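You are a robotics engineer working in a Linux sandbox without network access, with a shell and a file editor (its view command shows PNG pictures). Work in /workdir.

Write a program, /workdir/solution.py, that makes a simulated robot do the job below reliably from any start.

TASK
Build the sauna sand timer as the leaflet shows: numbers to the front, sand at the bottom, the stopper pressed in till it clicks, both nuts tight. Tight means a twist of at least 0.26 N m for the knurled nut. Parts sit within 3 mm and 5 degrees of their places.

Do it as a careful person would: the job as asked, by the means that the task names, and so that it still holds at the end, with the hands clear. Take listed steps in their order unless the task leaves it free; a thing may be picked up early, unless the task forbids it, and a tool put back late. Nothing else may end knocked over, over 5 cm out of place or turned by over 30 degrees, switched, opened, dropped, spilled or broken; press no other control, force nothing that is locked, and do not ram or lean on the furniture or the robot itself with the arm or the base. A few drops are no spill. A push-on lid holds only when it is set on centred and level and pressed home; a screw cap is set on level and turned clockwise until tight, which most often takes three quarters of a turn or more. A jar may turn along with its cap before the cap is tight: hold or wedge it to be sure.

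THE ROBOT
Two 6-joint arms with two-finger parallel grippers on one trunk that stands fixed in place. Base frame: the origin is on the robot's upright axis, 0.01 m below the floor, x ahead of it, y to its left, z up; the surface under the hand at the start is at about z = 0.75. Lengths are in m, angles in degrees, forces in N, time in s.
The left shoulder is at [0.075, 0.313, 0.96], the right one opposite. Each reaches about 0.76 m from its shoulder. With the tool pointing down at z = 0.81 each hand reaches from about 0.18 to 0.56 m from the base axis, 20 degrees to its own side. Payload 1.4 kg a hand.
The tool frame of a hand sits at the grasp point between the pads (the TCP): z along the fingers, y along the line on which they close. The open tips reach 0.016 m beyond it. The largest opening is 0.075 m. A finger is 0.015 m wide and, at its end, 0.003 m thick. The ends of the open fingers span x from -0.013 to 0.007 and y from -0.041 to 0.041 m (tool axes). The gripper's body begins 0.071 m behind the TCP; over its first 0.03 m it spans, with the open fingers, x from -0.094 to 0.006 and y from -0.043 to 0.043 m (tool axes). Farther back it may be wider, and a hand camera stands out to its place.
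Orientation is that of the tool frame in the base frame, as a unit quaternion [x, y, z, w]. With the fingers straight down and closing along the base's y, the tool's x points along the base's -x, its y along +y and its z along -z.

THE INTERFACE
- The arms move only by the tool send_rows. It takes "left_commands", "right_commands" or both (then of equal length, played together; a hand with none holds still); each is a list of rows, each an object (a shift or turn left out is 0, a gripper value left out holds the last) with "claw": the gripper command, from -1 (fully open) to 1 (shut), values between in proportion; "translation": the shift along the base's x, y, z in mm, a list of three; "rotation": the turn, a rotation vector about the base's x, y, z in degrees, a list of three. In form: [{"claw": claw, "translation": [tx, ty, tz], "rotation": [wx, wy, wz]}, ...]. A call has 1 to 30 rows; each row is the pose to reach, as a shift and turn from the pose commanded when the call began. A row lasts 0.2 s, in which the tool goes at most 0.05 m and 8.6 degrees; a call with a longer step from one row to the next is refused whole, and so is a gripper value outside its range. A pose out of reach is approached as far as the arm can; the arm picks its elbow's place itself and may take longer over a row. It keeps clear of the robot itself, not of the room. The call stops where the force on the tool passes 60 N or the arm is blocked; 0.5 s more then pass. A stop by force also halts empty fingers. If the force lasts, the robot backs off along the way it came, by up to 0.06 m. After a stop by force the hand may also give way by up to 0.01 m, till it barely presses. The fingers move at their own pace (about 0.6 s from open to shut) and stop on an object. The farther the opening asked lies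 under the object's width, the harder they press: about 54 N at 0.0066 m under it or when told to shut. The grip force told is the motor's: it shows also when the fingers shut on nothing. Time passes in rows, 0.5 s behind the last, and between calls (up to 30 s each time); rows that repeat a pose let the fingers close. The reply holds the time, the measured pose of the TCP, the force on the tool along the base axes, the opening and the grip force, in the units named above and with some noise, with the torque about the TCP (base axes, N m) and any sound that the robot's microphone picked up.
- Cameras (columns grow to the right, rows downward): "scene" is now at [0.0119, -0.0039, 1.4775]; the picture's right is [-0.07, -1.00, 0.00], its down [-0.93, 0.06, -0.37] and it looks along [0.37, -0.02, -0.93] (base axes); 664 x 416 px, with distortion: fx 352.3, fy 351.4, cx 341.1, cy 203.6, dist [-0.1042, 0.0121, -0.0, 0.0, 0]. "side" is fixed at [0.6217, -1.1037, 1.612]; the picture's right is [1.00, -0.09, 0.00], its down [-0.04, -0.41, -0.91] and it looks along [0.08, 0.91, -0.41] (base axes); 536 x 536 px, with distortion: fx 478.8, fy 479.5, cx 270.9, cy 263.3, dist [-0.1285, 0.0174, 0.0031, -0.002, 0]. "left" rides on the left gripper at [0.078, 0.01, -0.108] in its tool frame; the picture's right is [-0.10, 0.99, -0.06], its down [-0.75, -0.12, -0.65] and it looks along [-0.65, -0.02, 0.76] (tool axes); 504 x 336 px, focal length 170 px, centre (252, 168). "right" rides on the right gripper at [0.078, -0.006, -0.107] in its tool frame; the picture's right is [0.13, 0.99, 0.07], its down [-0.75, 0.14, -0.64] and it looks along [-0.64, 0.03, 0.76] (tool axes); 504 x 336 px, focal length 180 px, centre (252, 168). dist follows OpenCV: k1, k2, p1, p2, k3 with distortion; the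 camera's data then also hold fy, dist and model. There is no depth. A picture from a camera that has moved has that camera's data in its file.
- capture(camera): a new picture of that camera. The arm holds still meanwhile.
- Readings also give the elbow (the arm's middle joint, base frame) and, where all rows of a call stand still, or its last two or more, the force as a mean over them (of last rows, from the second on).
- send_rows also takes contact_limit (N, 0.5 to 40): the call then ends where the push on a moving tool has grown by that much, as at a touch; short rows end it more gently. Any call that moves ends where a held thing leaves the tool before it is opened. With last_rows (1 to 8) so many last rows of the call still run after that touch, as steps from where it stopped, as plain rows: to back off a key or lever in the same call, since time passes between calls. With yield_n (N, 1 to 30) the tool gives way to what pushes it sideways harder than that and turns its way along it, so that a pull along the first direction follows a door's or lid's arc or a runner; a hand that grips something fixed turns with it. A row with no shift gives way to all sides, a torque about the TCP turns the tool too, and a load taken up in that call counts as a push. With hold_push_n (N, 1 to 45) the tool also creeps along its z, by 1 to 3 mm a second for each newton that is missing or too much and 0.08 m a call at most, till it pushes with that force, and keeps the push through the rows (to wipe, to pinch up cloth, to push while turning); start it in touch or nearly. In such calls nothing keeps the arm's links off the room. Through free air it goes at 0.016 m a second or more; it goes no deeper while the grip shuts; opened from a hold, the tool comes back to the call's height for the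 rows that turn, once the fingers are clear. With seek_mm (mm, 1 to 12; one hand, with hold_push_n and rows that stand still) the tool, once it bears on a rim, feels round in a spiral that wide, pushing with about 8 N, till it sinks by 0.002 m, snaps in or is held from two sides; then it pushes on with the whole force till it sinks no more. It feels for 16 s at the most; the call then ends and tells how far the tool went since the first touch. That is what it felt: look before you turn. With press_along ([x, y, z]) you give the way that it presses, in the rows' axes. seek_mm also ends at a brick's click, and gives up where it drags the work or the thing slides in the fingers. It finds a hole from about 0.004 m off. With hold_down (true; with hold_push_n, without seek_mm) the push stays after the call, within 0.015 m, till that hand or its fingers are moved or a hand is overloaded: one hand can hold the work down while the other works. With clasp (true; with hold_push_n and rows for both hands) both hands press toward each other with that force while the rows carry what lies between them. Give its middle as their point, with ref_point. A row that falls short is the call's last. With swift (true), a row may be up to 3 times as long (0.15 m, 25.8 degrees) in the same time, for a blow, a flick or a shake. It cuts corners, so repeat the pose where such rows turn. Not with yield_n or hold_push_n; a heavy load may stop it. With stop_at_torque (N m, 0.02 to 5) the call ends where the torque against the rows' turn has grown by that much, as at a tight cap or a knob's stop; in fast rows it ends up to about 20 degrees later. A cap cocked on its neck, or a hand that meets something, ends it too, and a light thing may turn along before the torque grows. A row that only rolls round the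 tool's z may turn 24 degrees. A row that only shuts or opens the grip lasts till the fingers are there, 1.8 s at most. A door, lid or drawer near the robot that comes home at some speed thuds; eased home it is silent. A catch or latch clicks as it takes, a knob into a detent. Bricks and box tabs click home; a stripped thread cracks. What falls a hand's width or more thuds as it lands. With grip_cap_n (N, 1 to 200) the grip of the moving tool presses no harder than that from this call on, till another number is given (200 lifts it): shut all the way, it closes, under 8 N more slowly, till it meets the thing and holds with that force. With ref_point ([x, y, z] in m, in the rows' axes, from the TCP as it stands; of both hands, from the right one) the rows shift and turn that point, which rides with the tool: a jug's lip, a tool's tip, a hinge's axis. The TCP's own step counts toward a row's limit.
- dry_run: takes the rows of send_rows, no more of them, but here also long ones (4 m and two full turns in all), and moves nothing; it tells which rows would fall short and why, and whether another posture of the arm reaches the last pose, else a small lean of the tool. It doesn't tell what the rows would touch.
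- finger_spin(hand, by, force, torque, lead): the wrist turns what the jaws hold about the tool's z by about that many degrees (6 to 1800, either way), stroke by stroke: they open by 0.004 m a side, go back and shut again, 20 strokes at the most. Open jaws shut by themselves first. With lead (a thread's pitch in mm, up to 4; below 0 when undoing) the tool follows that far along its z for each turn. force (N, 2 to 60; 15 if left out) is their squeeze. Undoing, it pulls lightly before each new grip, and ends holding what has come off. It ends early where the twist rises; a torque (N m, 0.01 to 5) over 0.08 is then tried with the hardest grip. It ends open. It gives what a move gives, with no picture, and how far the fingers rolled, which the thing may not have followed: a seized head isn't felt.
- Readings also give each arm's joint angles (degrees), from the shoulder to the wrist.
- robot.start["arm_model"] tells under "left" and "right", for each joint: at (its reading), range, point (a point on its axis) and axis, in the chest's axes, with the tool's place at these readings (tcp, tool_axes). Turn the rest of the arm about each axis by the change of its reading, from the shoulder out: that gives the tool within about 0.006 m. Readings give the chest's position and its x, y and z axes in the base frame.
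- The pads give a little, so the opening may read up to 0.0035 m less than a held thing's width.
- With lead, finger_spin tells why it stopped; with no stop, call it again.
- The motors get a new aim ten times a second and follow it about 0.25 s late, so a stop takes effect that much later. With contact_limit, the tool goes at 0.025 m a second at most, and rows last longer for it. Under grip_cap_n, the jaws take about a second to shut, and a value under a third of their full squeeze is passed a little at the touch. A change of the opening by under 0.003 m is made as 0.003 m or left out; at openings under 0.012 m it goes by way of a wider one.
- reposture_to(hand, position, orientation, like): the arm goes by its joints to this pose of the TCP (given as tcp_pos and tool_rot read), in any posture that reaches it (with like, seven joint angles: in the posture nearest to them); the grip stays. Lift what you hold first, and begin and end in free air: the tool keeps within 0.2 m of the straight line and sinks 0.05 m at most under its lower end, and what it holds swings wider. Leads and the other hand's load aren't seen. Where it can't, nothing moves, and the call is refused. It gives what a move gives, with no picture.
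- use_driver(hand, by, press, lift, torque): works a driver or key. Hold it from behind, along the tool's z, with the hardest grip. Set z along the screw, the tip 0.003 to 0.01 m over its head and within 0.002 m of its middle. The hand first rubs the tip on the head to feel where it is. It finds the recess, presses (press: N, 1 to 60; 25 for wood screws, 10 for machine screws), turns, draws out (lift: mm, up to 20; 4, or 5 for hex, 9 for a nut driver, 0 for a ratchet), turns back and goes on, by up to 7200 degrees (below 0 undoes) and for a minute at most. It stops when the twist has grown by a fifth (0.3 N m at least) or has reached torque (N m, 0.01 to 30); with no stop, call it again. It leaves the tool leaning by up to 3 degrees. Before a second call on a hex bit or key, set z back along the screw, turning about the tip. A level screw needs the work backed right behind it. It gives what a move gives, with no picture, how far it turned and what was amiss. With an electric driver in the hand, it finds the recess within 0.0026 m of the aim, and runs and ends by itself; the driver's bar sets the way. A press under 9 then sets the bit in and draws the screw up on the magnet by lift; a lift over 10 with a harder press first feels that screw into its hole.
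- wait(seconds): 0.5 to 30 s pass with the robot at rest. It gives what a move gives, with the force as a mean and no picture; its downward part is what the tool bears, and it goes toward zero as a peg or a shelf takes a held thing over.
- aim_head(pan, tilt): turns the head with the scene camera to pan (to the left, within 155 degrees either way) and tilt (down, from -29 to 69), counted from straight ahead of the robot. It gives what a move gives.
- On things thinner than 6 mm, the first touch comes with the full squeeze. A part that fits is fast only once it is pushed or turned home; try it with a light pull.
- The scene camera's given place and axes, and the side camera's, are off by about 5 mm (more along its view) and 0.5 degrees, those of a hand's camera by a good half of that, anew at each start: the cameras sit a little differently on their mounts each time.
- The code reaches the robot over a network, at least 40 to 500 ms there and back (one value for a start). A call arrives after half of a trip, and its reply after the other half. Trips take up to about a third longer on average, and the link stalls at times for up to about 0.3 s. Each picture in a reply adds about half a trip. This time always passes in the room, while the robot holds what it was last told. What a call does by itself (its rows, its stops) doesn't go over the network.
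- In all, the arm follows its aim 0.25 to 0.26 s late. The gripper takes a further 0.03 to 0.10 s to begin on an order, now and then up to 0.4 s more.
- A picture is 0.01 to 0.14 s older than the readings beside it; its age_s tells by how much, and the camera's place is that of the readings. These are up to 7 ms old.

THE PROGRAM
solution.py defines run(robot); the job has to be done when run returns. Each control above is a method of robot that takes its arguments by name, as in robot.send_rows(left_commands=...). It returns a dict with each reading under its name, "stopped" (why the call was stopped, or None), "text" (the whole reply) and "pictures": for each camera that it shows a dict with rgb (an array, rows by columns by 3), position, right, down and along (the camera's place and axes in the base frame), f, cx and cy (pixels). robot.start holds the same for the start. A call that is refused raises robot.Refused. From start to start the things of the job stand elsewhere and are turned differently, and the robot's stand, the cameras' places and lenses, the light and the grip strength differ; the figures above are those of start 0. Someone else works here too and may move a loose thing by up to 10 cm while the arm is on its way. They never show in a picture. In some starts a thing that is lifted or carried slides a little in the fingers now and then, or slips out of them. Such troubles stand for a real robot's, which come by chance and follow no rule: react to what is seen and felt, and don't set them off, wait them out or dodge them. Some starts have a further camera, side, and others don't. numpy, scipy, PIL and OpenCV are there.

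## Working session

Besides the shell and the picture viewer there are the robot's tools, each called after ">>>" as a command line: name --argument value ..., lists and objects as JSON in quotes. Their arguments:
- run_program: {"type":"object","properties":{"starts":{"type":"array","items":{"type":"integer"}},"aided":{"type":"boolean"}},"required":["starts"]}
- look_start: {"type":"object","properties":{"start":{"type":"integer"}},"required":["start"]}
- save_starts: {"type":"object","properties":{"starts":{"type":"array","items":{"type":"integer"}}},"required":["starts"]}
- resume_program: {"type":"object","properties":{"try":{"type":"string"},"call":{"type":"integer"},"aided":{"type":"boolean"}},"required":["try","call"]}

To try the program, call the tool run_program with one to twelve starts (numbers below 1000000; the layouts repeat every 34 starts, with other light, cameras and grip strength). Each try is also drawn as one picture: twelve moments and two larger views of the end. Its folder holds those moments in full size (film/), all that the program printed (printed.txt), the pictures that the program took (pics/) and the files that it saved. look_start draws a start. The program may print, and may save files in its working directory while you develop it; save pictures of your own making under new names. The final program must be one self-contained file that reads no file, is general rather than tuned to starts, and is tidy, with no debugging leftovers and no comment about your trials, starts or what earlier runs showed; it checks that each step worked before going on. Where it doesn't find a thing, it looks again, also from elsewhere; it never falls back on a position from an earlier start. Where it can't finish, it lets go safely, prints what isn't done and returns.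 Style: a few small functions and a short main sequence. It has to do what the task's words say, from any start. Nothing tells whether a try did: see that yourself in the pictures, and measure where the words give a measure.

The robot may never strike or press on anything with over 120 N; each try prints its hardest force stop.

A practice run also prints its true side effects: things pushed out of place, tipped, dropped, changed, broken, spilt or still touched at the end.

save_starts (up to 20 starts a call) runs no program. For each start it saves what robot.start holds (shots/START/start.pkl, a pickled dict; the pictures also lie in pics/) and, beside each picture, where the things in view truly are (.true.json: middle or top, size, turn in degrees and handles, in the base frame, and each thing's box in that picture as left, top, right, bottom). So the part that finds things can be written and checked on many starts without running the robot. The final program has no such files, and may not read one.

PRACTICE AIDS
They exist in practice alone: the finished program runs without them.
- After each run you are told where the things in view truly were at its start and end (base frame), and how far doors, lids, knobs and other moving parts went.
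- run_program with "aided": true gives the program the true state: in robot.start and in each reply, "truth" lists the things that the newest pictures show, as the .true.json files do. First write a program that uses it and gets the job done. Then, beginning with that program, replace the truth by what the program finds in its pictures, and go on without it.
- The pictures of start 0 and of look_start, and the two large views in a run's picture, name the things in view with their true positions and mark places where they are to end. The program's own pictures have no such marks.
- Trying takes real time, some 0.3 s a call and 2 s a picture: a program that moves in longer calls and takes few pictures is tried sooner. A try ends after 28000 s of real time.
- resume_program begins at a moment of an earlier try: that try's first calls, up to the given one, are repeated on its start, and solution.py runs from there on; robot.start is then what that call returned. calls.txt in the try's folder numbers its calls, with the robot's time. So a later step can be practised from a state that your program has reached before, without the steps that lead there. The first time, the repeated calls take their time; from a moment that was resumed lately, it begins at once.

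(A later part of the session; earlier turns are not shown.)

```bash
cd /workdir; cat src/50_model.py src/55_find.py
```

```text
# ---------------------------------------------------------------- the model of the scene

JOINT_ZERO_DOUBT = np.array([0.4, 0.3, 0.4, 1.6, 1.6, 2.5]) * DEG
JOINT_PLAY = np.array([0.15, 0.1, 0.12, 0.18, 0.18, 0.18]) * DEG
BACKLASH = np.array([0.15, 0, 0, 0, 0.05, 0.05]) * DEG
PLAY_MEMORY = 1.5 * DEG
EDGE_NOISE = 0.6

Outline = namedtuple("Outline", "picture name points uv normals outward")


def doubt(across, up, tilt, yaw):
    """The standard deviations of a pose, from mm and degrees."""
    return np.array([across * MM, across * MM, up * MM, tilt * DEG, tilt * DEG, yaw * DEG])


def adjoint(T):
    """Takes a small shift and turn in a frame's own axes to the same motion in the outer frame."""
    A = np.zeros((6, 6))
    A[:3, :3] = A[3:, 3:] = T[:3, :3]
    A[:3, 3:] = np.cross(T[:3, 3], T[:3, :3].T).T
    return A


def blocked(eye, points, planes):
    """Which of the lines of sight from the eye to the points pass through a convex solid."""
    start = planes[:, :3] @ eye + planes[:, 3] + 0.5 * MM
    change = (points - eye) @ planes[:, :3].T
    crossing = -start / np.where(np.abs(change) < 1e-12, 1e-12, change)
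    enter = np.where(change < 0, crossing, 0).max(1)
    leave = np.where(change < 0, 1, crossing).min(1)
    return np.maximum(enter, 0) < np.minimum(leave, 1)


class Model:
    """Where all things are, and how far the readings are off, with their joint covariance.

    Every thing has a pose in the frame of its parent: the board, the base, or a hand.
    """

    def __init__(self):
        self.slots, self.values, self.parents = {}, {}, {}
        self.spread = np.zeros((0, 0))
        self.joints, self.backlash, self.opening, self.mat_tint = {}, {}, {}, {}
        self.put("size", np.array([0.96]), [0.04])
        self.put("scene", np.eye(4), doubt(5, 5, 0.5, 0.5) * [1, 1, 1.5, 1, 1, 1])
        for hand in HANDS:
            self.put(hand + " root", pose(arm_root(hand)) @ turn(1, -0.9 * DEG), doubt(6, 3, 0.5, 0.2))
            self.put(hand + " zeros", np.zeros(6), JOINT_ZERO_DOUBT)
            self.put(hand, np.eye(4), doubt(1, 1, 0.3, 0.3), hand + " wrist")
            self.put(hand + " play", np.zeros(6), JOINT_PLAY)

    @property
    def size(self):
        return self.values["size"][0]

    def put(self, name, value, doubts, parent=None):
        """Sets an estimate afresh."""
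        if name not in self.slots:
            self.slots[name] = slice(len(self.spread), len(self.spread) + len(doubts))
            self.spread = np.pad(self.spread, (0, len(doubts)))
        slot = self.slots[name]
        self.spread[slot] = self.spread[:, slot] = 0
        self.values[name], self.parents[name] = value, parent
        self.loosen(name, doubts)

    def loosen(self, name, doubts):
        slot = self.slots[name]
        self.spread[slot, slot] += np.diag(np.square(doubts))

    def unsettle(self, name, doubts):
        """Allows for a part having shifted along its parent's axes; if it is held, about the fingers' ends."""
        T = self.values[name]
        change = adjoint(inverse(T) @ (PINCH if self.parents[name] in HANDS else pose(T[:3, 3]))) * doubts
        self.spread[self.slots[name], self.slots[name]] += change @ change.T

    def turn_round(self, name):
        """Swaps a thing's front and back."""
        signs = np.ones(len(self.spread))
        signs[self.slots[name]] = (-1, -1, 1, -1, -1, 1)
        self.values[name], self.spread = self.values[name] @ turn(2, np.pi), self.spread * np.outer(signs, signs)

    def read(self, hand, told, opening):
        """Takes in a hand's readings. The farther its joints went, the less is known of their play."""
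        joints = joint_angles(hand, told)[0]
        moved = joints - self.joints.get(hand, joints)
        self.backlash[hand] = (self.backlash.get(hand, 0) - moved).clip(-BACKLASH, BACKLASH)
        kept = np.exp(-np.abs(moved) / PLAY_MEMORY)
        slot = self.slots[hand + " play"]
        self.values[hand + " play"] = self.values[hand + " play"] * kept
        self.spread[slot] *= kept[:, None]
        self.spread[:, slot] *= kept
        self.loosen(hand + " play", JOINT_PLAY * np.sqrt(1 - kept ** 2))
        self.joints[hand], self.opening[hand] = joints, opening

    def joint_errors(self, hand):
        return self.values[hand + " zeros"] + self.values[hand + " play"] + self.backlash[hand]

    def root_error(self, hand):
        return self.values[hand + " root"] @ pose(-arm_root(hand))

    def joints_for(self, hand, T):
        """The joint readings at which the hand truly has this pose, and the arm's length left over."""
        joints, spare = joint_angles(hand, inverse(self.root_error(hand)) @ T @ inverse(self.values[hand]))
        return joints - self.joint_errors(hand), spare

    def hand_at(self, hand, joints):
        """The hand's true pose at these joint readings."""
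        T = arm_frames(hand, joints + self.joint_errors(hand))[0]
        return self.root_error(hand) @ T @ self.values[hand]

    def frame(self, name):
        """A thing's pose in the robot's frame, and how each estimate would move it."""
        motion = np.zeros((6, len(self.spread)))
        if name is None:
            return np.eye(4), motion
        if name.endswith(" wrist"):
            hand = name.split()[0]
            root, motion = self.root_error(hand), self.frame(hand + " root")[1]
            T, points, axes = arm_frames(hand, self.joints[hand] + self.joint_errors(hand))
            screws = adjoint(root) @ np.vstack([np.cross(points, axes).T, axes.T])
            motion[:, self.slots[hand + " zeros"]] = motion[:, self.slots[hand + " play"]] = screws
            return root @ T, motion
        if name == "mat":
            return self.frame("board")
        if name in FINGERS:
            hand, side = FINGERS[name]
            T, motion = self.frame(hand)
            return T @ pose((0, side * self.opening[hand] / 2, 0)), motion
        T, motion = self.frame(self.parents[name])
        T = T @ self.values[name]
        motion[:, self.slots[name]] = adjoint(T)
        return T, motion

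    def where(self, name, seen_from=None):
        return inverse(self.frame(seen_from)[0]) @ self.frame(name)[0]

    def hang(self, name, parent):
        """Lets a thing ride with another parent from where it is now."""
        (T, motion), (frame, frame_motion) = self.frame(name), self.frame(parent)
        change = np.eye(len(self.spread))
        change[self.slots[name]] = adjoint(inverse(T)) @ (motion - frame_motion)
        self.spread = change @ self.spread @ change.T
        self.values[name], self.parents[name] = inverse(frame) @ T, parent

    def camera_frame(self, picture):
        if picture.camera in HANDS:
            return self.frame(picture.camera + " lens")
        T = picture.told_pose @ self.values["scene"]
        motion = np.zeros((6, len(self.spread)))
        motion[:, self.slots["scene"]] = adjoint(T)
        return T, motion

    def scale_of(self, name):
        return self.size if name in KIT else 1.0

    def things(self):
        return [name for name in SHAPES if name in self.values or name in FINGERS]

    def hidden(self, eye, points, ignore=()):
        """Which points cannot be seen from the eye."""
        hidden = np.zeros(len(points), bool)
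        for name in set(self.things()) - set(ignore):
            T, scale = inverse(self.where(name)), self.scale_of(name)
            local_eye, local = carry(T, eye) / scale, carry(T, points) / scale
            near = np.flatnonzero(blocked(local_eye, local, SHAPES[name].bounds))
            for _, planes in SHAPES[name].solids if len(near) else ():
                hidden[near] |= blocked(local_eye, local[near], planes)
        return hidden

    def outline(self, picture, name, T, most=400):
        """The edges that a thing shows when it stands at T in the camera's frame."""
        shape, scale = SHAPES[name], self.scale_of(name)
        points = shape.points * scale
        facing = np.einsum("nij,nj->ni", shape.faces, inverse(T)[:3, 3] - points) > 0
        rim = facing[:, 0] != facing[:, 1]
        index = np.flatnonzero(rim | shape.sharp & facing[:, 0])
        seen = carry(T, points[index])
        uv = picture.project(seen)
        runs = (picture.project(carry(T, points[index] + shape.runs[index] * scale / 100)) - uv) * 100
        lengths = np.linalg.norm(runs, axis=1) * (picture.shows(uv) & (seen[:, 2] > 0.02))
        spacing = max(2.0, lengths.sum() / most)
        chosen = np.diff(np.cumsum(lengths) // spacing, prepend=0) > 0
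        index, uv, normals = index[chosen], uv[chosen], unit(runs[chosen])[:, ::-1] * [1, -1]
        past = picture.project(carry(T, points[index] + shape.faces[index].sum(1) * 0.1 * MM)) - uv
        outward = np.sign((past * normals).sum(1)) * rim[index]
        return Outline(picture, name, shape.points[index], uv, normals, outward)

    def outlines(self, pictures, names):
        """The visible edges of these things as they are thought to stand."""
        poses, visible = [self.where(name) for name in names], []
        for picture in pictures:
            camera = self.camera_frame(picture)[0]
            found = [self.outline(picture, name, inverse(camera) @ T) for name, T in zip(names, poses)]
            points = [carry(T, o.points * self.scale_of(o.name)) for o, T in zip(found, poses)]
            hidden = self.hidden(camera[:3, 3], np.vstack(points))
            hidden = np.split(hidden, np.cumsum([len(p) for p in points])[:-1])
            visible += [Outline(*o[:2], *(part[~h] for part in o[2:]))
                        for o, h in zip(found, hidden) if (~h).sum() > 5]
        return visible

    def pixels(self, outline, directions):
        """Where an outline's points show now, and how each estimate moves them along the directions."""
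        picture = outline.picture
        (camera, camera_motion), (T, motion) = self.camera_frame(picture), self.frame(outline.name)
        points = carry(T, outline.points * self.scale_of(outline.name))
        seen = carry(inverse(camera), points)
        uv = picture.project(seen)
        slopes = np.column_stack([((picture.project(seen + axis * 1e-6) - uv) * directions).sum(1) * 1e6
                                  for axis in camera[:3, :3]])
        rows = np.hstack([slopes, np.cross(points, slopes)]) @ (motion - camera_motion)
        if outline.name in KIT:
            rows[:, self.slots["size"]] = (slopes @ T[:3, :3] * outline.points).sum(1, keepdims=True)
        return uv, rows

    def shift(self, values, step):
        """Sets the estimates to these values, changed by the step."""
        self.values = {name: value + step[self.slots[name]] if value.ndim == 1
                       else value @ from_step(step[self.slots[name]]) for name, value in values.items()}

    def evidence(self, outline, edges, blur):
        """The normal equations that pull an outline onto the picture's edges near it."""
        offsets, strengths = edges
        uv, rows = self.pixels(outline, outline.normals)
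        misses = offsets - ((uv - outline.uv) * outline.normals).sum(1, keepdims=True)
        pulls = strengths * np.exp(-0.5 * (misses / blur) ** 2)
        miss = (pulls * misses).sum(1) / (pulls.sum(1) + 1e-9)
        weights = pulls.sum(1) / (pulls.sum(1) + 0.15) / max(blur / 2, EDGE_NOISE) ** 2
        # Blur and light shift and swell a whole outline a little, which says nothing of its place.
        loose = np.column_stack([outline.normals * 0.15, outline.outward * 0.3])
        both = np.column_stack([rows, miss])
        cross = (loose.T * weights) @ both
        sums = (both.T * weights) @ both - cross.T @ np.linalg.solve(
            np.eye(3) + (loose.T * weights) @ loose, cross)
        return sums[:-1, :-1], sums[:-1, -1]

    def fit(self, pictures, names, blurs=(2.0, 1.4, 1.0, 0.8, 0.7), step=None):
        """Brings the estimates in line with the edges that these things show in the pictures."""
        before, count = dict(self.values), len(self.spread)
        step = np.zeros(count) if step is None else step
        self.shift(before, step)
        outlines = self.outlines(pictures, names)
        if not outlines:
            return
        edges = [o.picture.edges_across(o.uv, o.normals, 2.5 * blurs[0] + 1) for o in outlines]
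        for blur in np.repeat(blurs, 2):
            parts = [self.evidence(o, e, blur) for o, e in zip(outlines, edges)]
            stiffness, pull = sum(p[0] for p in parts), sum(p[1] for p in parts)
            spread = np.linalg.solve(np.eye(count) + self.spread @ stiffness, self.spread)
            step = spread @ (pull + stiffness @ step)
            self.shift(before, step)
        self.spread = (spread + spread.T) / 2

    def search(self, pictures, names, judge=Picture.match, blurs=(2.5, 1.5, 1.0, 0.7)):
        """Tries many likely changes of the estimates, and gives the one that suits the pictures best."""
        outlines = self.outlines(pictures, names)
        if not outlines:
            return np.zeros(len(self.spread))
        every = sum(len(o.uv) for o in outlines) // 250 + 1
        uv, normals, slopes, sources = (np.concatenate(parts)[::every] for parts in zip(*(
            (o.uv, o.normals, np.stack([self.pixels(o, way[None])[1] for way in np.eye(2)], 1),
             np.full(len(o.uv), pictures.index(o.picture))) for o in outlines)))
        sizes, ways = np.linalg.eigh(self.spread)
        root = ways * np.sqrt(sizes.clip(0))
        shifts, gains, mixes = np.linalg.svd(slopes.reshape(-1, len(root)) @ root, full_matrices=False)
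        best, dice = np.zeros((1, 6)), np.random.default_rng(0)
        for scatter, blur, count in zip((1, 0.4, 0.15, 0.06), blurs, (2000, 600, 400, 300)):
            tries = best[dice.integers(len(best), size=count)] + dice.normal(size=(count, 6)) * scatter
            tries = np.vstack([best, tries])
            moved = uv + (tries @ (shifts * gains)[:, :6].T).reshape(len(tries), -1, 2)
            scores = sum(judge(pictures[i], moved[:, sources == i], normals[sources == i], blur).sum(1)
                         for i in set(sources)) / len(uv)
            best = tries[np.argsort(0.002 * (tries ** 2).sum(1) - scores)[:15]]
        return root @ mixes[:6].T @ best[0]

    def copy(self):
        return copy.deepcopy(self)

    def adopt(self, other):
        vars(self).update(vars(other))


# ---------------------------------------------------------------- finding things in pictures

# Red over green, blue over green and brightness, as logarithms and against the mat: mean and spread.
COLOURS = {
    "scale": ((0.28, -0.3, 0.1), (0.16, 0.33, 0.6)),
    "glass": ((0.62, -0.3, -0.2), (0.18, 0.3, 0.5)),
    "spindle": ((0.35, -0.5, 0.1), (0.12, 0.3, 0.5)),
    "crossbar": ((0.45, -0.27, -0.3), (0.15, 0.2, 0.5)),
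    "stopper": ((0.13, 0.02, -0.95), (0.1, 0.12, 0.45)),
    "washer": ((0.11, 0.0, 0.5), (0.07, 0.1, 0.45)),
    "nut": ((0.3, -0.85, 0.0), (0.12, 0.3, 0.5)),
}
# How well the outline of a part matches at the least where it really is.
CLEAR = {"scale": 0.4, "glass": 0.22, "spindle": 0.4, "crossbar": 0.45, "stopper": 0.55, "washer": 0.45,
         "nut": 0.45, "base": 0.45}


def kind(name):
    return name.split()[0]


def grid(half_x, half_y, step):
    x, y = (np.arange(-(half // step), half // step + 1) * step for half in (half_x, half_y))
    return np.stack(np.meshgrid(x, y, [0.0]), -1).reshape(-1, 3)


def shown(model, picture, name, points):
    """The pixels of those points, given in a thing's frame, that the picture shows."""
    camera, points = model.camera_frame(picture)[0], carry(model.where(name), points)
    seen = carry(inverse(camera), points)
    uv = picture.project(seen)
    return uv[picture.shows(uv) & (seen[:, 2] > 0) & ~model.hidden(camera[:3, 3], points)]


def edge_lengths(model, pictures, name):
    """How much of a thing's outline the pictures bear out, and how much of it should show."""
    found = expected = 0
    for o in model.outlines(pictures, [name]):
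        shares = 1 / np.exp(-0.5 * ((o.uv[:, None] - o.uv) ** 2).sum(2) / 1.5 ** 2).sum(1)
        found, expected = found + shares @ o.picture.match(o.uv, o.normals), expected + shares.sum()
    return found, expected


def sighting(model, pictures, name):
    """How well a thing's edges show where it is thought to be; NaN if it is out of sight."""
    found, expected = edge_lengths(model, pictures, name)
    return found / expected if expected > 4 else np.nan


def is_seen(model, pictures, name):
    return sighting(model, pictures, name) > CLEAR[kind(name)]


def find_mat(model, picture):
    """A camera's first fit, which may start far off: by the mat's colour, then by its edges."""
    rough, step = model.copy(), 0
    for blurs in ((14, 8, 4, 2), (6, 4, 2, 1.5), (4, 3, 2, 1.5)):
        step = step + rough.search([picture], ["mat"], Picture.mat_edge, blurs)
        rough.shift(model.values, step)
        rough.spread = rough.spread / 5
    names = [name for name in KIT if name in model.values]
    model.fit([picture], names, step=step + rough.search([picture], names))


def align(model, picture, unsure=()):
    """Fits the model to all that the picture shows, but for things that are no longer there."""
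    names = [name for name in KIT if name in model.values and name not in unsure]
    names += [name for name, (hand, _) in FINGERS.items() if hand == picture.camera]
    step, trial = model.search([picture], names), model.copy()
    trial.shift(model.values, step)
    there = [o.name for o in trial.outlines([picture], names) if picture.match(o.uv, o.normals, 1.0).mean() > 0.15]
    if there:
        model.fit([picture], there, step=step)
    mat = shown(model, picture, "board", grid(0.32, 0.135, 0.015))
    if len(mat) > 50:
        model.mat_tint[picture.camera] = np.median(sample(picture.tint, mat), 0)


def refit(model, pictures, name, doubts):
    """A copy of the model with a thing that may have shifted by so much fitted anew."""
    trial = model.copy()
    trial.unsettle(name, doubts)
    trial.fit(pictures, [name], step=trial.search(pictures, [name]))
    return trial


def likeness(model, picture, name):
    """Per pixel, from 0 to 1, how like the part's colour it is, where no other thing accounts for that."""
    mean, spread = np.array(COLOURS[kind(name)], np.float32)
    like = np.exp(-0.5 * (((picture.tint - model.mat_tint[picture.camera] - mean) / spread) ** 2).sum(2))
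    unexplained, camera = np.ones_like(like), inverse(model.camera_frame(picture)[0])
    for other in set(KIT) & set(model.values) - {name, "board"}:
        T = camera @ model.where(other)
        for corners, _ in KIT[other].solids:
            seen = carry(T, corners * model.size)
            if seen[:, 2].min() > 0.03:
                cv2.fillConvexPoly(unexplained, cv2.convexHull(picture.project(seen).round().astype(np.int32)), 0.3)
    return like * unexplained


def resting_doubt(name):
    """How far a part that stands on the board may be from a first guess."""
    return doubt(*{"scale": (3, 1, 2, 5), "glass": (3, 1, 0.5, 0), "crossbar": (3, 2, 3, 5),
                   "washer": (3, 0.5, 0.5, 0)}.get(kind(name), (3, 0.1, 0.1, 0)))


def resting_poses(name, fallen=False):
    """The ways in which a part can rest on the mat."""
    shape = KIT[name]
    yaws = [turn(2, a * DEG) for a in range(-88, 272, 8)]
    if not fallen:
        return yaws[:23] if name in ("scale", "crossbar") else [np.eye(4)]
    lying = pose((0, shape.middle[2], shape.points[:, 1].max())) @ turn(0, np.pi / 2)
    return [pose(2 * shape.middle) @ turn(0, np.pi)] + [yaw @ lying for yaw in yaws]


def candidates(model, picture, name, rests, near, within):
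    """The poses on the board near a point that suit the part's colour and outline, the best first."""
    shape, size, like = KIT[name], model.size, likeness(model, picture, name)
    board = inverse(model.camera_frame(picture)[0]) @ model.where("board")
    filling = shape.filling[np.random.default_rng(0).permutation(len(shape.filling))[:20]] * size
    tiles, shifts, found = grid(within + 0.016, within + 0.016, 0.032), grid(0.0165, 0.0165, 0.002), []
    for tile in tiles[np.linalg.norm(tiles, axis=1) < within + 0.022] + near:
        uv = picture.project(carry(board, tile + shifts + UP * carry(rests[0], filling)[:, 2].mean()))
        if (sample(like, uv) * picture.shows(uv) > 0.3).sum() < 10:
            continue
        for rest in rests:
            T, moves = board @ pose(tile) @ rest, (shifts @ board[:3, :3].T)[:, None]
            colour = sample(like, picture.project(carry(T, filling) + moves)).mean(1)
            kept = np.flatnonzero(colour > 0.2)
            outline = model.outline(picture, name, T, most=60) if len(kept) else None
            if outline and len(outline.uv) > 8:
                uv = picture.project(carry(T, outline.points * size) + moves[kept])
                scores = (picture.match(uv, outline.normals, 0.7) * picture.shows(uv)).mean(1) + colour[kept] / 2
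                best = kept[scores.argmax()]
                found.append((scores.max(), colour[best], pose(tile + shifts[best]) @ rest))
    return [(colour, T) for _, colour, T in sorted(found, key=lambda f: -f[0])]


def locate(model, picture, name, near, within, fallen=False):
    """Looks for a part within some distance of a point of the board. Says if it was found."""
    trials = []
    for colour, T in candidates(model, picture, name, resting_poses(name, fallen), near, within)[:6]:
        trial = model.copy()
        trial.put(name, T, np.zeros(6), "board")
        trial.unsettle(name, doubt(3, 1, 1, 5) if fallen else resting_doubt(name))
        trial.fit([picture], [name], (1.4, 1.0, 0.7))
        if is_seen(trial, [picture], name):
            trials.append((sighting(trial, [picture], name) + colour / 2, trial))
    if trials:
        model.adopt(max(trials, key=lambda t: t[0])[1])
    return bool(trials)
```

```bash
cd /workdir; cat src/60_room.py src/70_survey.py src/75_plan.py src/85_finish.py; cat dev/m1.py dev/dbg.py dev/build.py
```

```text
# ---------------------------------------------------------------- reach and room

ARM_RADIUS = 0.05
HANDS_APART = 0.03
SAG = 0.006
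PLAYS = (0.016, 0.008, 0.024)


def ease(model, hand, T):
    """From 0 at the edge of the arm's reach to 1 well inside it; below 0 out of reach."""
    joints, spare = model.joints_for(hand, T)
    slack = np.minimum(joints - JOINT_LOW, JOINT_HIGH - joints) - np.array([4, 4, 4, 4, 15, 4]) * DEG
    return min(1.0, (spare - 0.006) / 0.04, slack.min() / (12 * DEG))


def hand_pieces(opening):
    return [(PALM, np.eye(4)), (CAMERA, np.eye(4))] + [(FINGER[s], pose((0, s * opening / 2, 0))) for s in (1, -1)]


def bones(model, hand, T):
    """Points along the middle of the forearm and wrist."""
    elbow, forearm_end, wrist = arm_frames(hand, model.joints_for(hand, T)[0])[1][2:5]
    return np.vstack([np.linspace(elbow, forearm_end, 9), np.linspace(forearm_end, wrist, 4)])


def route(model, hand, T, height, back=0.0):
    """A way through the joints to a pose, that rises to a height, draws back and eases round its corners."""
    def drawn_back(at, distance):
        return pose(distance * unit((arm_root(hand) - carry(at, -WRIST_TO_TCP)) * (1, 1, 0))) @ at

    def joints(at):
        lacking = max(0.0, 0.006 - model.joints_for(hand, at)[1])
        return model.joints_for(hand, drawn_back(at, 1.5 * lacking))[0].clip(JOINT_LOW + 3 * DEG, JOINT_HIGH - 3 * DEG)

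    start, path = model.where(hand), []
    up, over = (lifted(end, max(0, height - end[2, 3])) for end in (start, T))
    stops = [start, up, drawn_back(up, back), drawn_back(over, back), over, T]
    for leg, (A, B) in enumerate(zip(stops, stops[1:])):
        a, b = joints(A), joints(B)
        length = max(np.linalg.norm((B - A)[:3, 3]) / 0.03, np.abs(b - a).max() / (7 * DEG))
        shares = (1 - np.cos(np.linspace(0, np.pi, int(length + 2 * min(1, length) + 1.99))[1:])) / 2
        path += [a + share * (b - a) if leg == 2 else joints(between(A, B, share)) for share in shares]
    return path or [joints(T)]


class Room:
    """All that a hand could run into, as points."""

    def __init__(self, model, hand, ignore=()):
        self.model, self.hand, self.floor = model, hand, model.where("board")[2, 3]
        names = [n for n in KIT if n in model.values and n not in ignore and model.parents[n] != hand]
        clouds = [carry(model.where(n), KIT[n].cloud * model.size) for n in names]
        self.points = np.vstack([*clouds, carry(model.where("board"), LEAFLET.cloud), CHEST.cloud])
        self.padding, self.tree = np.zeros(len(self.points)), KDTree(self.points)
        if OTHER[hand] not in ignore:
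            self.add_hand(model.where(OTHER[hand]), model.opening[OTHER[hand]])

    def add_hand(self, T, opening):
        skin = bones(self.model, OTHER[self.hand], T)[:, None] + np.vstack([np.eye(3), -np.eye(3)]) * ARM_RADIUS
        self.points = np.vstack([self.points, *skin, *(carry(T @ at, s.cloud) for s, at in hand_pieces(opening))])
        self.padding = np.append(self.padding, np.full(len(self.points) - len(self.padding), HANDS_APART))
        self.tree = KDTree(self.points)

    def gap(self, T, opening, load=None):
        """The room round the hand at this pose, up to 30 mm. A load is a part's name and its pose in the hand."""
        points = carry(inverse(T), self.points)
        distances, nearest = self.tree.query(bones(self.model, self.hand, T), distance_upper_bound=0.12)
        gap = min(0.03, (distances - self.padding.take(nearest, mode="clip")).min() - ARM_RADIUS)
        for shape, at in hand_pieces(opening):
            spare = 0.0 if shape in FINGER.values() else 0.006
            local = points - at[:3, 3]
            near = beyond(shape.bounds, local) - self.padding < gap + spare
            gap = min(gap, carry(T @ at, shape.corners)[:, 2].min() - self.floor - spare,
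                      (shape.gaps(local[near]) - self.padding[near]).min(initial=1) - spare)
        if load:
            local = carry(inverse(load[1]), points) / self.model.size
            gap = min(gap, beyond(KIT[load[0]].bounds, local).min(),
                      carry(T @ load[1], KIT[load[0]].cloud)[:, 2].min() - self.floor)
        return gap

    def best_opening(self, T, width):
        """The most room that fingers can have which are open round some width, and their opening for it."""
        best = (-1.0, width)
        for opening in np.minimum(np.add(PLAYS, width), FULL_OPENING):
            best = max(best, (self.gap(T, opening), opening))
            if not -0.01 < best[0] < 0.007:
                break
        return best

    def way_to(self, T, load=None):
        """The shortest way to a pose that keeps well clear of everything, or else clearest; None if there is none."""
        model, hand = self.model, self.hand

        def gap(at):
            return self.gap(lifted(at, -SAG), model.opening[hand], load)

        def crowding(path, limit):
            total = 0.0
            for joints in np.linspace([model.joints[hand]] + path[:-1], path, 3, endpoint=False).reshape(-1, 6)[::-1]:
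                at = model.hand_at(hand, joints)
                free = gap(at)
                wanted = min(0.022, *(least + 0.3 * np.linalg.norm(at[:3, 3] - end) for end, least in ends))
                total += max(0.0, wanted - free)
                if total >= limit or free < min(0.006, *(least for _, least in ends)):
                    return np.inf
            return total

        ends, best = [(end[:3, 3], gap(end) - 0.003) for end in (model.where(hand), T)], (np.inf, None)
        for back, height in itertools.product((0, 0.08), self.floor + np.arange(0.05, 0.4, 0.04)):
            path = route(model, hand, T, height, back)
            best = min(best, (crowding(path, best[0]), path), key=score_of)
            if best[0] < 0.003:
                break
        return best[1]


# ---------------------------------------------------------------- the first look round

# Where on the board the kit keeps each part (mm), and how far from there to look first.
HOMES = {
    "glass": ((*GLASS_HOLDER, 2), 10), "scale": ((*SCALE_HOLDER, 1), 45), "crossbar": ((245, 97, 8), 45),
    "washer 1": ((*WASHER_PEGS[0], 8), 10), "washer 2": ((*WASHER_PEGS[1], 8), 10),
    "spindle 1": ((*SPINDLE_PEGS[1], 0), 45), "spindle 2": ((*SPINDLE_PEGS[0], 0), 45),
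    "stopper": ((140, -40, 0), 80), "nut 1": ((260, -85, 0), 110), "nut 2": ((260, -85, 0), 110),
}


def find_board(rig):
    """Finds the board and the base with the head camera, and leaves the head turned to them."""
    for pan, tilt in ((5, 55), (25, 50), (-20, 50), (5, 40)):
        rig.take_in(rig.robot.aim_head(pan=pan, tilt=tilt))
        model, picture = rig.model.copy(), rig.picture("scene")
        ahead = turn(2, pan * DEG) @ pose((0.47, 0, 0.752)) @ turn(2, -np.pi / 2)
        model.put("board", ahead, doubt(80, 8, 0, 10))
        model.put("base", pose(np.array((*JIG, 0)) * MM * model.size), doubt(1.5, 0, 0, 0.5), "board")
        find_mat(model, picture)
        if is_seen(model, [picture], "base"):
            align(model, picture)
            rig.model.adopt(model)
            return picture
    raise Trouble("the kit is nowhere to be seen")


def calibrate(rig, hand):
    """Learns how a hand and its camera really sit, from a few views of the board."""
    model = rig.model
    for index, (x, y, z, yaw, pitch) in enumerate(((200, -60, 230, 25, 70), (130, -30, 190, 55, 50),
                                                   (240, 0, 180, -5, 60))):
        view = tool_pose(np.array((-x * SIDE[hand], y, z)) * MM, (90 - yaw * SIDE[hand]) * DEG, pitch * DEG)
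        rig.travel(hand, model.where("board") @ view)
        picture = rig.picture(hand)
        if index == 0:
            fingers = [name for name in FINGERS if name.startswith(hand)]
            model.fit([picture], fingers, step=model.search([picture], fingers))
            find_mat(model, picture)
        align(model, picture)


def survey(rig):
    for hand in HANDS:
        rig.drive(hand, route(rig.model, hand, PARKED[hand], PARKED[hand][2, 3]))
    picture = find_board(rig)
    for name, (home, within) in HOMES.items():
        near = np.array(home) * MM * rig.model.size
        if not locate(rig.model, picture, name, near, within * MM):
            rig.model.put(name, pose(near), doubt(2, 0.5, 0.5, 2), "board")
    for hand in ("right", "left"):
        calibrate(rig, hand)


# ---------------------------------------------------------------- choosing grips and views

# place: the part's foot in the base's frame (mm); rim: the height at which it meets its hole or rod;
# slack: how far above its place it is let go; squeeze: N.
Part = namedtuple("Part", "place rim slack squeeze")
PARTS = {
    "scale": Part((*SLOT, 8), BASE_TOP, 0, 35),
    "glass": Part((*SEAT, 8), BASE_TOP, 0, 20),
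    "spindle 1": Part((*RODS[1], 20), ROD_TOP, 1, 25),
    "spindle 2": Part((*RODS[0], 20), ROD_TOP, 1, 25),
    "crossbar": Part((*SEAT, 120), ROD_TOP, 0.5, 40),
    "stopper": Part((*SEAT, 127), 134, 2, 25),
    "washer 1": Part((*RODS[0], 134), ROD_TOP, 4, 20),
    "washer 2": Part((*RODS[1], 134), ROD_TOP, 4, 20),
    "nut 1": Part((*RODS[0], 138.3), ROD_TOP, 8, 25),
    "nut 2": Part((*RODS[1], 138.3), ROD_TOP, 8, 25),
}

# How a part can be pinched: where (mm ahead, aside and up, as the hand comes), its width there,
# and how the hand may be pitched, and is turned and rolled (degrees). The middle pitch is the best.
Hold = namedtuple("Hold", "point width pitches yaw roll", defaults=(0, 0))
ANY, STEEP, SLANT = range(10, 91, 8), range(42, 91, 6), range(30, 55, 4)
HOLDS = {
    "scale": [Hold((0, 0, 97), 50, ANY, yaw) for yaw in (90, 270)]
             + [Hold((-8, 0, 90), 5, ANY, yaw) for yaw in (0, 180)]
             + [Hold((-7.5, 0, 75), 50, ANY, yaw) for yaw in (90, 270)],
    "glass": [Hold((0, 0, z), 26, ANY) for z in (100, 108, 88)],
    "spindle": [Hold((0, 0, z), 21, ANY) for z in (84, 50)],
    "crossbar": [Hold((x, 0, 11.3), 44, STEEP) for x in (0, -25, 25)]
                + [Hold((-17.8, 2 * side, 8.3), 18, SLANT, 90, 90 * side) for side in (1, -1)],
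    "stopper": [Hold((0, 0, 18.5), 34, STEEP)],
    "washer": [Hold((0, 0, z), 24, STEEP) for z in (7, 10)],
    "nut": [Hold((0, 0, 12), 26, STEEP)],
}
PINCH, FINGERTIP = pose((0, 0, 0.008)), pose((0.007, 0, 0.014))

# A hand's pose in the part's frame, and how well it does, from 0 to 1.
Grip = namedtuple("Grip", "score hand width pose")


def place_of(model, name, height=0.0):
    return model.where("base") @ pose(np.array(PARTS[name].place) * MM * model.size + height * UP)


def rim_height(model, name):
    """How far above its place the part meets its hole or rod."""
    return (PARTS[name].rim - PARTS[name].place[2]) * MM * model.size


def way_in(model, name):
    """Where the part is let go, and where it is held for a first look before it goes in."""
    offset = (0, -0.015, 0.03) if PARTS[name].rim == BASE_TOP else (0, 0, 0.02)
    return [place_of(model, name, PARTS[name].slack * MM),
            place_of(model, name, rim_height(model, name)) @ pose(offset)]


def way_down(at):
    return [at, lifted(at, 0.05)]


def spins_of(name):
    """The turns about its foot that leave a part as good as before."""
    return [turn(2, yaw * DEG) for yaw in range(0, 360, {"scale": 360, "crossbar": 180}.get(name, 15))]


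def easiest(room, grips, way, width):
    """The score of the grip that best reaches both ends of a way, and that grip."""
    model, hand, (low, high) = room.model, room.hand, way

    def comfort(grip):
        first = ease(model, hand, low @ grip)
        if first < 0:
            return first
        lean = abs(model.joints_for(hand, low @ grip)[0][4] - np.pi / 2)
        return min(first, ease(model, hand, high @ grip)) * (1 - 0.1 * lean)

    best = (0.0, None)
    for bound, grip in sorted(((comfort(grip), grip) for grip in grips), key=score_of, reverse=True):
        if bound <= best[0]:
            break
        if room.best_opening(low @ grip, width)[0] > 0.3 * MM:
            gap = min(room.best_opening(lifted(low, height) @ grip, width)[0] for height in (0.007, 0.02))
            best = max(best, (bound * min(1, gap / 0.007), grip), key=score_of)
    return best


def grips_at(model, name, way):
    """For either hand and each hold, the best grip on the part if it stood at the low end of a way."""
    model, grips = model.copy(), []
    model.put(name, way[0], np.zeros(6))
    for room in (Room(model, hand, ignore=HANDS) for hand in HANDS):
        for order, hold in enumerate(HOLDS[kind(name)]):
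            point, width = np.array(hold.point) * MM * model.size, hold.width * MM * model.size
            for pitch in hold.pitches:
                T = turn(2, hold.yaw * DEG) @ tool_pose(point, 0, pitch * DEG) @ turn(2, hold.roll * DEG)
                score, T = easiest(room, [spin @ T @ inverse(PINCH) for spin in spins_of(name)], way, width)
                liking = 1 - 0.03 * order - 0.3 * abs(pitch - np.mean(hold.pitches)) / np.ptp(hold.pitches)
                grips.append(Grip(score * liking, room.hand, width, T))
    return grips


def best_of_both(taking, leaving):
    """The grip that does best both for taking a part and for leaving it."""
    scores = np.minimum([grip.score for grip in taking], [grip.score for grip in leaving])
    return taking[scores.argmax()]._replace(score=scores.max())


def resting_spots(model, name):
    """Free spots where the part can be left for a while. The scale topples unless it leans on a spindle."""
    if name == "scale":
        posts = [post for post in ("spindle 1", "spindle 2") if model.where(post)[2, 2] > 0.99]
        spots = [(post, model.where(post) @ turn(2, yaw * DEG) @ pose((0, 0.027 * side * model.size, 0.3 * MM))
                  @ turn(0, 6 * side * DEG)) for post in posts for yaw in range(0, 360, 30) for side in (1, -1)]
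    else:
        spots = [(None, model.where("board") @ pose((x, y, 0)) @ turn(2, yaw * DEG))
                 for x, y in zip(np.linspace(-0.15, 0.15, 7), itertools.cycle((-0.06, -0.09)))
                 for yaw in range(0, 360 // len(spins_of(name)), 30)]
    rooms = {post: Room(model, "left", ignore=(*HANDS, name, post)) for post in dict(spots)}
    return [at for post, at in spots if rooms[post].tree.query(carry(at, KIT[name].cloud))[0].min() > 0.008]


def stopovers(model, name):
    """For each resting spot: how well the part gets on from there, its pose and its grips there."""
    spots = [(at, grips_at(model, name, way_down(at))) for at in resting_spots(model, name)]
    last = grips_at(model, name, way_in(model, name))
    onward = [(best_of_both(grips, last).score, at, grips) for at, grips in spots]
    return [(max(score, *(0.3 * min(s, best_of_both(grips, g).score) for s, _, g in onward)), at, grips)
            for score, at, grips in onward]


def choose_grip(model, name):
    """A grip that takes the part to its place, or else to a spot where it can be gripped anew."""
    first = grips_at(model, name, way_down(model.where(name)))
    options = [best_of_both(first, grips_at(model, name, way_in(model, name)))]
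    if options[0].score < 0.25:
        for onward, _, grips in stopovers(model, name):
            grip = best_of_both(first, grips)
            options.append(grip._replace(score=0.35 * min(grip.score, onward)))
    grip = max(options, key=score_of)
    if grip.score <= 0:
        raise Trouble(f"no hand can take the {name} to its place")
    say('grip', name, grip.hand, grip.score, options[0].score, grip.width / MM, np.arcsin(-grip.pose[2, 2]) / DEG)
    return grip


def best_spin(model, name, way):
    """How well the held part can be left at the low end of a way, and how it is best turned for that."""
    hand, held = model.parents[name], model.values[name]
    score, grip = easiest(Room(model, hand, ignore=HANDS), [spin @ inverse(held) for spin in spins_of(name)],
                          [lifted(way[0], 0.002), way[1]], model.opening[hand])
    return score, grip @ held if score else None


def choose_stopover(model, name):
    options = [(0.0, None)]
    for onward, at, _ in stopovers(model, name):
        score, spin = best_spin(model, name, way_down(at))
        if score:
            options.append((min(score, onward) + 0.05 * (score + onward), at @ spin))
    score, at = max(options, key=score_of)
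    if not score:
        raise Trouble(f"there is no spot to stand the {name} on")
    return at


def steepest_pose(model, point):
    """The hand whose shut fingers can point down on a point most steeply, and its pose."""
    rooms, spot = [Room(model, hand, ignore=HANDS) for hand in HANDS], pose(point)
    for pitch in range(74, 10, -4):
        poses = [tool_pose((0, 0, 0), yaw * DEG, pitch * DEG) @ inverse(FINGERTIP) for yaw in range(-90, 91, 5)]
        score, T, hand = max(((*easiest(room, poses, [lifted(spot, 0.004), lifted(spot, 0.02)], 0), room.hand)
                              for room in rooms), key=score_of)
        if score > 0.5:
            return hand, spot @ T
    raise Trouble("no hand reaches there")


def view_pose(model, hand, targets, along, works=()):
    """A pose from which the hand's camera sees the targets along a line, clear of the other hand's work."""
    room, model, worker = Room(model, hand), model.copy(), OTHER[hand]
    for T in works:
        room.add_hand(T, model.opening[worker] + max(PLAYS))
        model.joints[worker] = model.joints_for(worker, T)[0]
    focus, lens, views = np.mean(targets, 0), model.values[hand + " lens"][:3, 3], []
    for yaw, slope, distance, aside, above in itertools.product(
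            np.arange(-100, 101, 15) * DEG, (12 * DEG, 32 * DEG), (0.14, 0.17, 0.21, 0.27, 0.35),
            (-33 * DEG, 0, 33 * DEG), (5 * DEG, 22 * DEG)):
        eye = focus - distance * tool_pose(focus, yaw, slope)[:3, 2]
        T = tool_pose(eye, yaw + aside, slope + 40 * DEG - above) @ pose(-lens)
        views.append((abs(unit(along[:2]) @ (np.cos(yaw), np.sin(yaw))) / distance, eye, T))
    best = (0.0, None)
    for bound, eye, T in sorted(views, key=score_of, reverse=True):
        if bound <= best[0]:
            break
        if ease(model, hand, T) > 0.2 and room.gap(T, model.opening[hand]) > 0.025:
            model.joints[hand] = model.joints_for(hand, T)[0]
            score = bound * np.mean(~model.hidden(eye, targets, ignore=KIT)) ** 2
            if score > best[0] and room.way_to(T):
                best = (score, T)
    return best


def longest_stroke(model, name):
    """The hand that can turn a nut farthest in one go, and its poses from the nut's foot, clockwise."""
    place, strokes = pose(place_of(model, name)[:3, 3]), []
    for hand, pitch in itertools.product(HANDS, range(82, 10, -8)):
        room = Room(model, hand, ignore=(*HANDS, name))
        poses = [tool_pose(UP * 0.0115, yaw * DEG, pitch * DEG) @ inverse(PINCH) for yaw in range(180, -181, -6)]
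        for free, run in itertools.groupby(poses, key=lambda T: ease(model, hand, lifted(place, 0.02) @ T) > 0.3
                                           and room.gap(place @ T, NUT_OPENING) > 0.003):
            run = list(run)
            strokes.append((free * (len(run) - 1) * np.sqrt(pitch), hand, run))
    score, hand, stroke = max(strokes, key=score_of)
    if not score:
        raise Trouble(f"no hand can turn {name}")
    return hand, stroke


NUT_OPENING = 0.046


# ---------------------------------------------------------------- pressing and screwing

TIGHT = 0.5


def press_stopper(rig):
    """Presses straight down on the stopper, harder and harder, till it clicks."""
    model = rig.model

    def top():
        return carry(model.where("stopper"), UP * 0.023 * model.size)

    hand, T = steepest_pose(model, top())
    rig.park(OTHER[hand])
    rig.shut(hand, 20)
    rig.travel(hand, lifted(T, 0.02))
    rig.look(hand)
    rig.settle(hand, FINGERTIP, pose(top() + 0.002 * UP, T[:3, :3]))
    joints, leaning = joint_angles(hand, rig.aim[hand])[0], rig.leaning(hand, top())
    say(hand, model.joints[hand] / DEG, leaning / DEG * 10)
    for force in range(3, 55, 3):
        rig.drive(hand, [joints + leaning * f for f in (force - 2, force - 1, force, force)])
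        say(' press', force, rig.force(hand), ((model.where(hand) @ FINGERTIP)[:3, 3] - top()) / MM)
        clicked = "snap" in rig.reply["text"] or "click" in rig.reply["text"]
        if clicked:
            break
    say('pressed', force, clicked)
    rig.drive(hand, [joints + leaning * f for f in (force + 2, force + 3, *range(force + 3, -1, -3))])
    rig.slide(hand, lifted(T, 0.025), 0.005)
    model.loosen("stopper", doubt(0.3, 1.5, 0.5, 0))
    model.loosen("base", NUDGED)
    if not clicked:
        raise Trouble("the stopper did not click")


def wind_up(rig, hand, name, friction):
    """Turns the gripped nut on in small steps. Says if the twist got high enough."""
    rig.shut(hand, 200)
    for _ in range(16):
        T = rig.turned(hand, rig.model.where(name), 3 * DEG)
        if ease(rig.model, hand, T) < 0:
            break
        rig.follow(hand, [T] * 4)
        say(' wind', rig.twist(hand, name), friction, rig.force(hand))
        if rig.twist(hand, name) - friction > TIGHT:
            return True
    return False


def tighten(rig, name):
    """Runs a nut down its rod stroke by stroke, and turns it tight."""
    model, (hand, stroke) = rig.model, longest_stroke(rig.model, name)
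    frictions = [0.06]
    say('stroke', hand, len(stroke) * 6, np.arcsin(-stroke[0][2, 2]) / DEG)

    def foot(height=0.0):
        return pose(model.where(name)[:3, 3] + height * UP)

    rig.park(OTHER[hand])
    rig.open(hand, NUT_OPENING)
    rig.travel(hand, foot(0.025) @ stroke[0])
    for count in range(12 * 60 // len(stroke)):
        if count % 2 == 0:
            seen = confirm(rig, rig.look(hand), name, doubt(0.5, 2, 0.5, 0))
            say(' nut', seen, model.values[name][:3, 3] / MM / model.size)
        rig.settle(hand, PINCH, foot() @ stroke[0] @ PINCH, 1.5 * MM)
        rig.shut(hand, 35)
        offset, tight = pose((inverse(foot() @ stroke[0]) @ model.where(hand))[:3, 3] * (1, 0, 1)), False
        try:
            rig.follow(hand, [foot() @ T @ offset for T in stroke], stop_at_torque=0.2)
            frictions.append(rig.twist(hand, name))
            say(' turned', frictions[-1], rig.force(hand), (model.where(hand) - foot() @ stroke[-1] @ offset)[:3, 3] / MM)
        except Trouble:
            tight = wind_up(rig, hand, name, np.median(frictions))
            say('wound', count, tight, rig.twist(hand, name), np.median(frictions), model.values[name][2, 3] / MM / model.size)
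            rig.follow(hand, [model.where(hand)])
        rig.open(hand, NUT_OPENING)
        if tight:
            rig.slide(hand, lifted(model.where(hand), 0.035), 0.006)
            return
        reached = np.argmin([np.linalg.norm(turn_between(T, model.where(hand))) for T in stroke])
        rig.follow(hand, [foot(0.007) @ T for T in stroke[reached::-1]])
        model.loosen(name, doubt(0, 0.7, 0, 0))
        model.loosen("base", NUDGED)
    raise Trouble(f"{name} did not get tight")


def run(robot):
    rig = Rig(robot)
    if 'board' not in rig.model.values: survey(rig)
    if not hasattr(rig, 'done'): rig.done = set()
    for name in PARTS:
        if name in rig.done: continue
        if rig.model.parents[name] != 'base': mount(rig, name)
        if name == 'stopper': press_stopper(rig)
        if kind(name) == 'nut': tighten(rig, name)
        rig.done.add(name)
    for hand in HANDS: rig.park(hand)
    rig.look('scene')

# ---- practice harness
import pickle, time, traceback, base64, zlib, os
np.set_printoptions(precision=2, suppress=True, linewidth=200)
_LOG = []; _TXT = open('log.txt', 'w')
def say(*a): print(f'[{_Spy.calls}]', *[round(float(x), 2) if isinstance(x, (float, np.floating)) else '(' + ' '.join(f'{v:.1f}' for v in x.ravel()) + ')' if isinstance(x, np.ndarray) else x for x in a], file=_TXT, flush=True)
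class _Spy:
    calls = 0
    def __init__(s, robot): s.r = robot; s.start = robot.start; s.Refused = robot.Refused
    def __getattr__(s, n):
        def f(**kw):
            o = getattr(s.r, n)(**kw); _Spy.calls += 1
            _LOG.append(('call', _Spy.calls, n, kw, dict(o)))
            if n != 'capture':
                extra = [l for l in o['text'].split('\n') if not l.startswith(('clock', 'left_', 'right_', 'chest', 'head pan', 'left joints', 'right joints', 'truth'))]
                if extra: say('TEXT', extra)
            return o
        return f
_RIG = [None]
def snap(tag):
    rig = _RIG[0]; d = {k: v for k, v in vars(rig).items() if k not in ('robot', 'model', 'reply')}
    _LOG.append(('snap', _Spy.calls, tag, copy.deepcopy(vars(rig.model)), copy.deepcopy(d)))
_send = Rig.send
def _s(self, *a, **k):
    snap('send'); return _send(self, *a, **k)
Rig.send = _s
_pic = Rig.picture
def _p(self, *a, **k):
    snap('pic'); return _pic(self, *a, **k)
Rig.picture = _p
_init = Rig.__init__
def _i(self, robot):
    _init(self, robot); _RIG[0] = self
    if _STATE:
        _Spy.calls, m, d = pickle.loads(zlib.decompress(base64.b64decode(_STATE))); vars(self.model).update(m); vars(self).update(d); self.take_in(robot.start)
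Rig.__init__ = _i
def _trace(name):
    g = globals()[name]
    def f(*a, **k):
        args = [x for x in a if isinstance(x, str)]; t = time.process_time(); snap(name + ' ' + ' '.join(args)); say('>', name, *args)
        try: r = g(*a, **k)
        except Trouble as e: say('!', name, *args, e); raise
        if isinstance(r, (bool, np.bool_)): say('<', name, *args, r)
        return r
    globals()[name] = f
for _n in _TRACE:
    if _n in globals(): _trace(_n)
_run = run
def run(robot):
    _LOG.append(('call', 0, 'start', {}, dict(robot.start)))
    try: _run(_Spy(robot))
    except Exception: say(traceback.format_exc()); print(traceback.format_exc()[-200:])
    finally:
        snap('end'); say('cpu', round(time.process_time())); pickle.dump(_LOG, open('log.pkl', 'wb'))
# build.py [final] | [extra.py] [resume RUN CALL]
import sys,glob,pickle,zlib,base64,re
a=sys.argv[1:]; s=''.join(open(f).read() for f in sorted(glob.glob('/workdir/src/*.py')))
if 'final' in a:
    s=re.sub(r'^ *say\(.*\n','',s,flags=re.M).rstrip()+'\n'
else:
    for f in a:
        if f.endswith('.py'): s+='\n'+open(f).read()
    st=''
    if 'resume' in a:
        run,c=a[a.index('resume')+1:][:2]; L=pickle.load(open(f'/workdir/runs/{run}/log.pkl','rb'))
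        e=[x for x in L if x[0]=='snap' and x[1]==int(c) and x[2] not in('send','pic')] or [x for x in L if x[0]=='snap' and x[1]==int(c)]
        st=base64.b64encode(zlib.compress(pickle.dumps((e[-1][1],e[-1][3],e[-1][4])))).decode(); print('state',e[-1][2])
    s+=f'\n_STATE={st!r}\n_TRACE="survey mount take insert press_stopper tighten search_for read_scale confirm set_down locate".split()\n'+open('/workdir/dev/dbg.py').read()
open('/workdir/solution.py','w').write(s); compile(s,'s','exec')
```

```bash
cd /workdir; cat dev/tr.py dev/lib.py dev/brief.sh dev/show.py; ls runs | tail -20; du -sh runs; df -h /workdir | tail -1
```

```text
# tr.py RUN first last thing hand
from lib import *
r,a,b,n,h=sys.argv[1:6]
for e in load(r):
    if e[0]=='call' and int(a)<=e[1]<=int(b):
        t=[x for x in e[4].get('truth') or [] if n in x['name']]
        if e[2]=='capture': print(e[1],e[3]['camera'],*[(x['centre'],x['yaw'],x['tilt'],x['foot_top_z']) for x in t])
        elif h!='-': print(e[1],e[2],*[e[4][h+k] for k in ('_gripper_width','_ft_force','_tcp_pos')])
import sys; sys.path.insert(0,'/workdir/dev')
from u import *
import time
say=print
for _f in sorted(glob.glob('/workdir/src/*.py')): exec(compile(open(_f).read(),_f,'exec'))
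def tpose(o,h): return pose(o[h+'_tcp_pos'],Rotation.from_quat(o[h+'_tool_rot']).as_matrix())
def draw(m,p,names,s=3,box=None):
    im=cv2.resize((255*(p.rgb[...,::-1]/255)**.7).astype(np.uint8),None,fx=s,fy=s,interpolation=cv2.INTER_CUBIC)
    for o in m.outlines([p],names):
        for u in o.uv: cv2.circle(im,tuple((((u+.5)*s-.5)*16).astype(int)),8,(255,0,255),-1,cv2.LINE_AA,4)
    if box is not None:
        c=p.project(carry(inverse(m.camera_frame(p)[0]),box[0]))*s; im=cv2.getRectSubPix(im,box[1],tuple(np.round(c)+.5))
    return im if p.camera=='scene' else im[::-1,::-1].copy()

def rundir(r): return sorted(glob.glob(f'/workdir/runs/{r}'))[-1] if '_' in r else sorted(glob.glob(f'/workdir/runs/*_start{r}'))[-1]
def load(r): return pickle.load(open(rundir(r)+'/log.pkl','rb'))
def model_of(e):
    m=Model(); vars(m).update(copy.deepcopy(e[3])); return m
def views(L):
    "call number, picture, and the model as it was when the arm next moved"
    for i,e in enumerate(L):
        if e[0]=='call' and e[2]=='capture':
            s=next(x for x in L[i:] if x[0]=='snap' and x[2] in('send','end'))
            yield e[1],(lambda e=e:Picture(e[3]['camera'],e[4]['pictures'][e[3]['camera']])),s,e[4].get('truth')
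def true_err(m,TT):
    out={}
    for n in KIT:
        c=[T for t,T in TT.items() if kind(t)==kind(n)]
        if n in m.values and c and n not in('board','base'):
            E=m.where(n,'base'); out[n]=min(((E[:3,3]-(inverse(TT['base'])@T)[:3,3])*1000 for T in c),key=np.linalg.norm)
    return out
def rig_at(L,c,tag=None):
    e=[x for x in L if x[0]=='snap' and x[1]==c and (tag is None or x[2].startswith(tag))][-1]
    rig=Rig.__new__(Rig); rig.model=model_of(e); vars(rig).update(copy.deepcopy(e[4])); rig.drive=lambda h,p,**k: print('drive',h,len(p)); return rig
def why(rig,hand,T):
    model,room,load=rig.model,Room(rig.model,hand),rig.load(hand)
    gap=lambda at,l=load: room.gap(lifted(at,-SAG),model.opening[hand],l)
    print('ends',[(e[:3,3],gap(e),gap(e,None)) for e in (model.where(hand),T)])
    for height in room.floor+np.arange(0.05,0.4,0.04):
        path=route(model,hand,T,height); print(round(height-room.floor,2),[int(1000*gap(model.hand_at(hand,j))) for j in path])
for s in "$@"; do d=$(ls -d /workdir/runs/*_start$s | tail -1); echo == $d; grep -v -e locate -e confirm -e sight -e settle -e 'lower' -e ' off ' -e '> watch' -e '> take' -e held -e '^ ' -e calibrate -e '> insert' -e width -e '^$' $d/log.txt | cut -c1-170 ; done
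# show.py RUN first last [thing[:z_mm] zoom] [raw]  -> pics/b.png
from lib import *
a=[x for x in sys.argv[1:] if x not in('raw','both')]; L=load(a[0]); ims=[];lab=[]
for c,pic,s,tr in views(L):
    if int(a[1])<=c<=int(a[2]):
        m=model_of(s); p=pic()
        for names in ([['mat'],m.things()] if 'both' in sys.argv else [['mat']] if 'raw' in sys.argv else [m.things()]):
            if len(a)>3:
                n,*z=a[3].split(':'); at=np.array([float(x) for x in (['0','0']+z)[-3:]])*MM if z else KIT[n].middle
                ims.append(draw(m,p,names,float(a[4]),(carry(m.where(n),at*m.size),(360,360))))
            else: ims.append(cv2.resize(draw(m,p,names,1.4),(705,470)))
            lab.append(f'{c} {p.camera}')
mont(ims,4 if len(a)>3 else 2,'/workdir/pics/b.png',lab)
018_start28
018_start29
019_start28
019_start29
020_start29
021_start28
022_start28
023_start28
024_start28
025_start28
026_start28
027_start28
028_start28
030_start1
030_start28
037_start28
038_start1
038_start28
1.9G	runs
/dev/vda        252G  3.5G   78G   5% /
```

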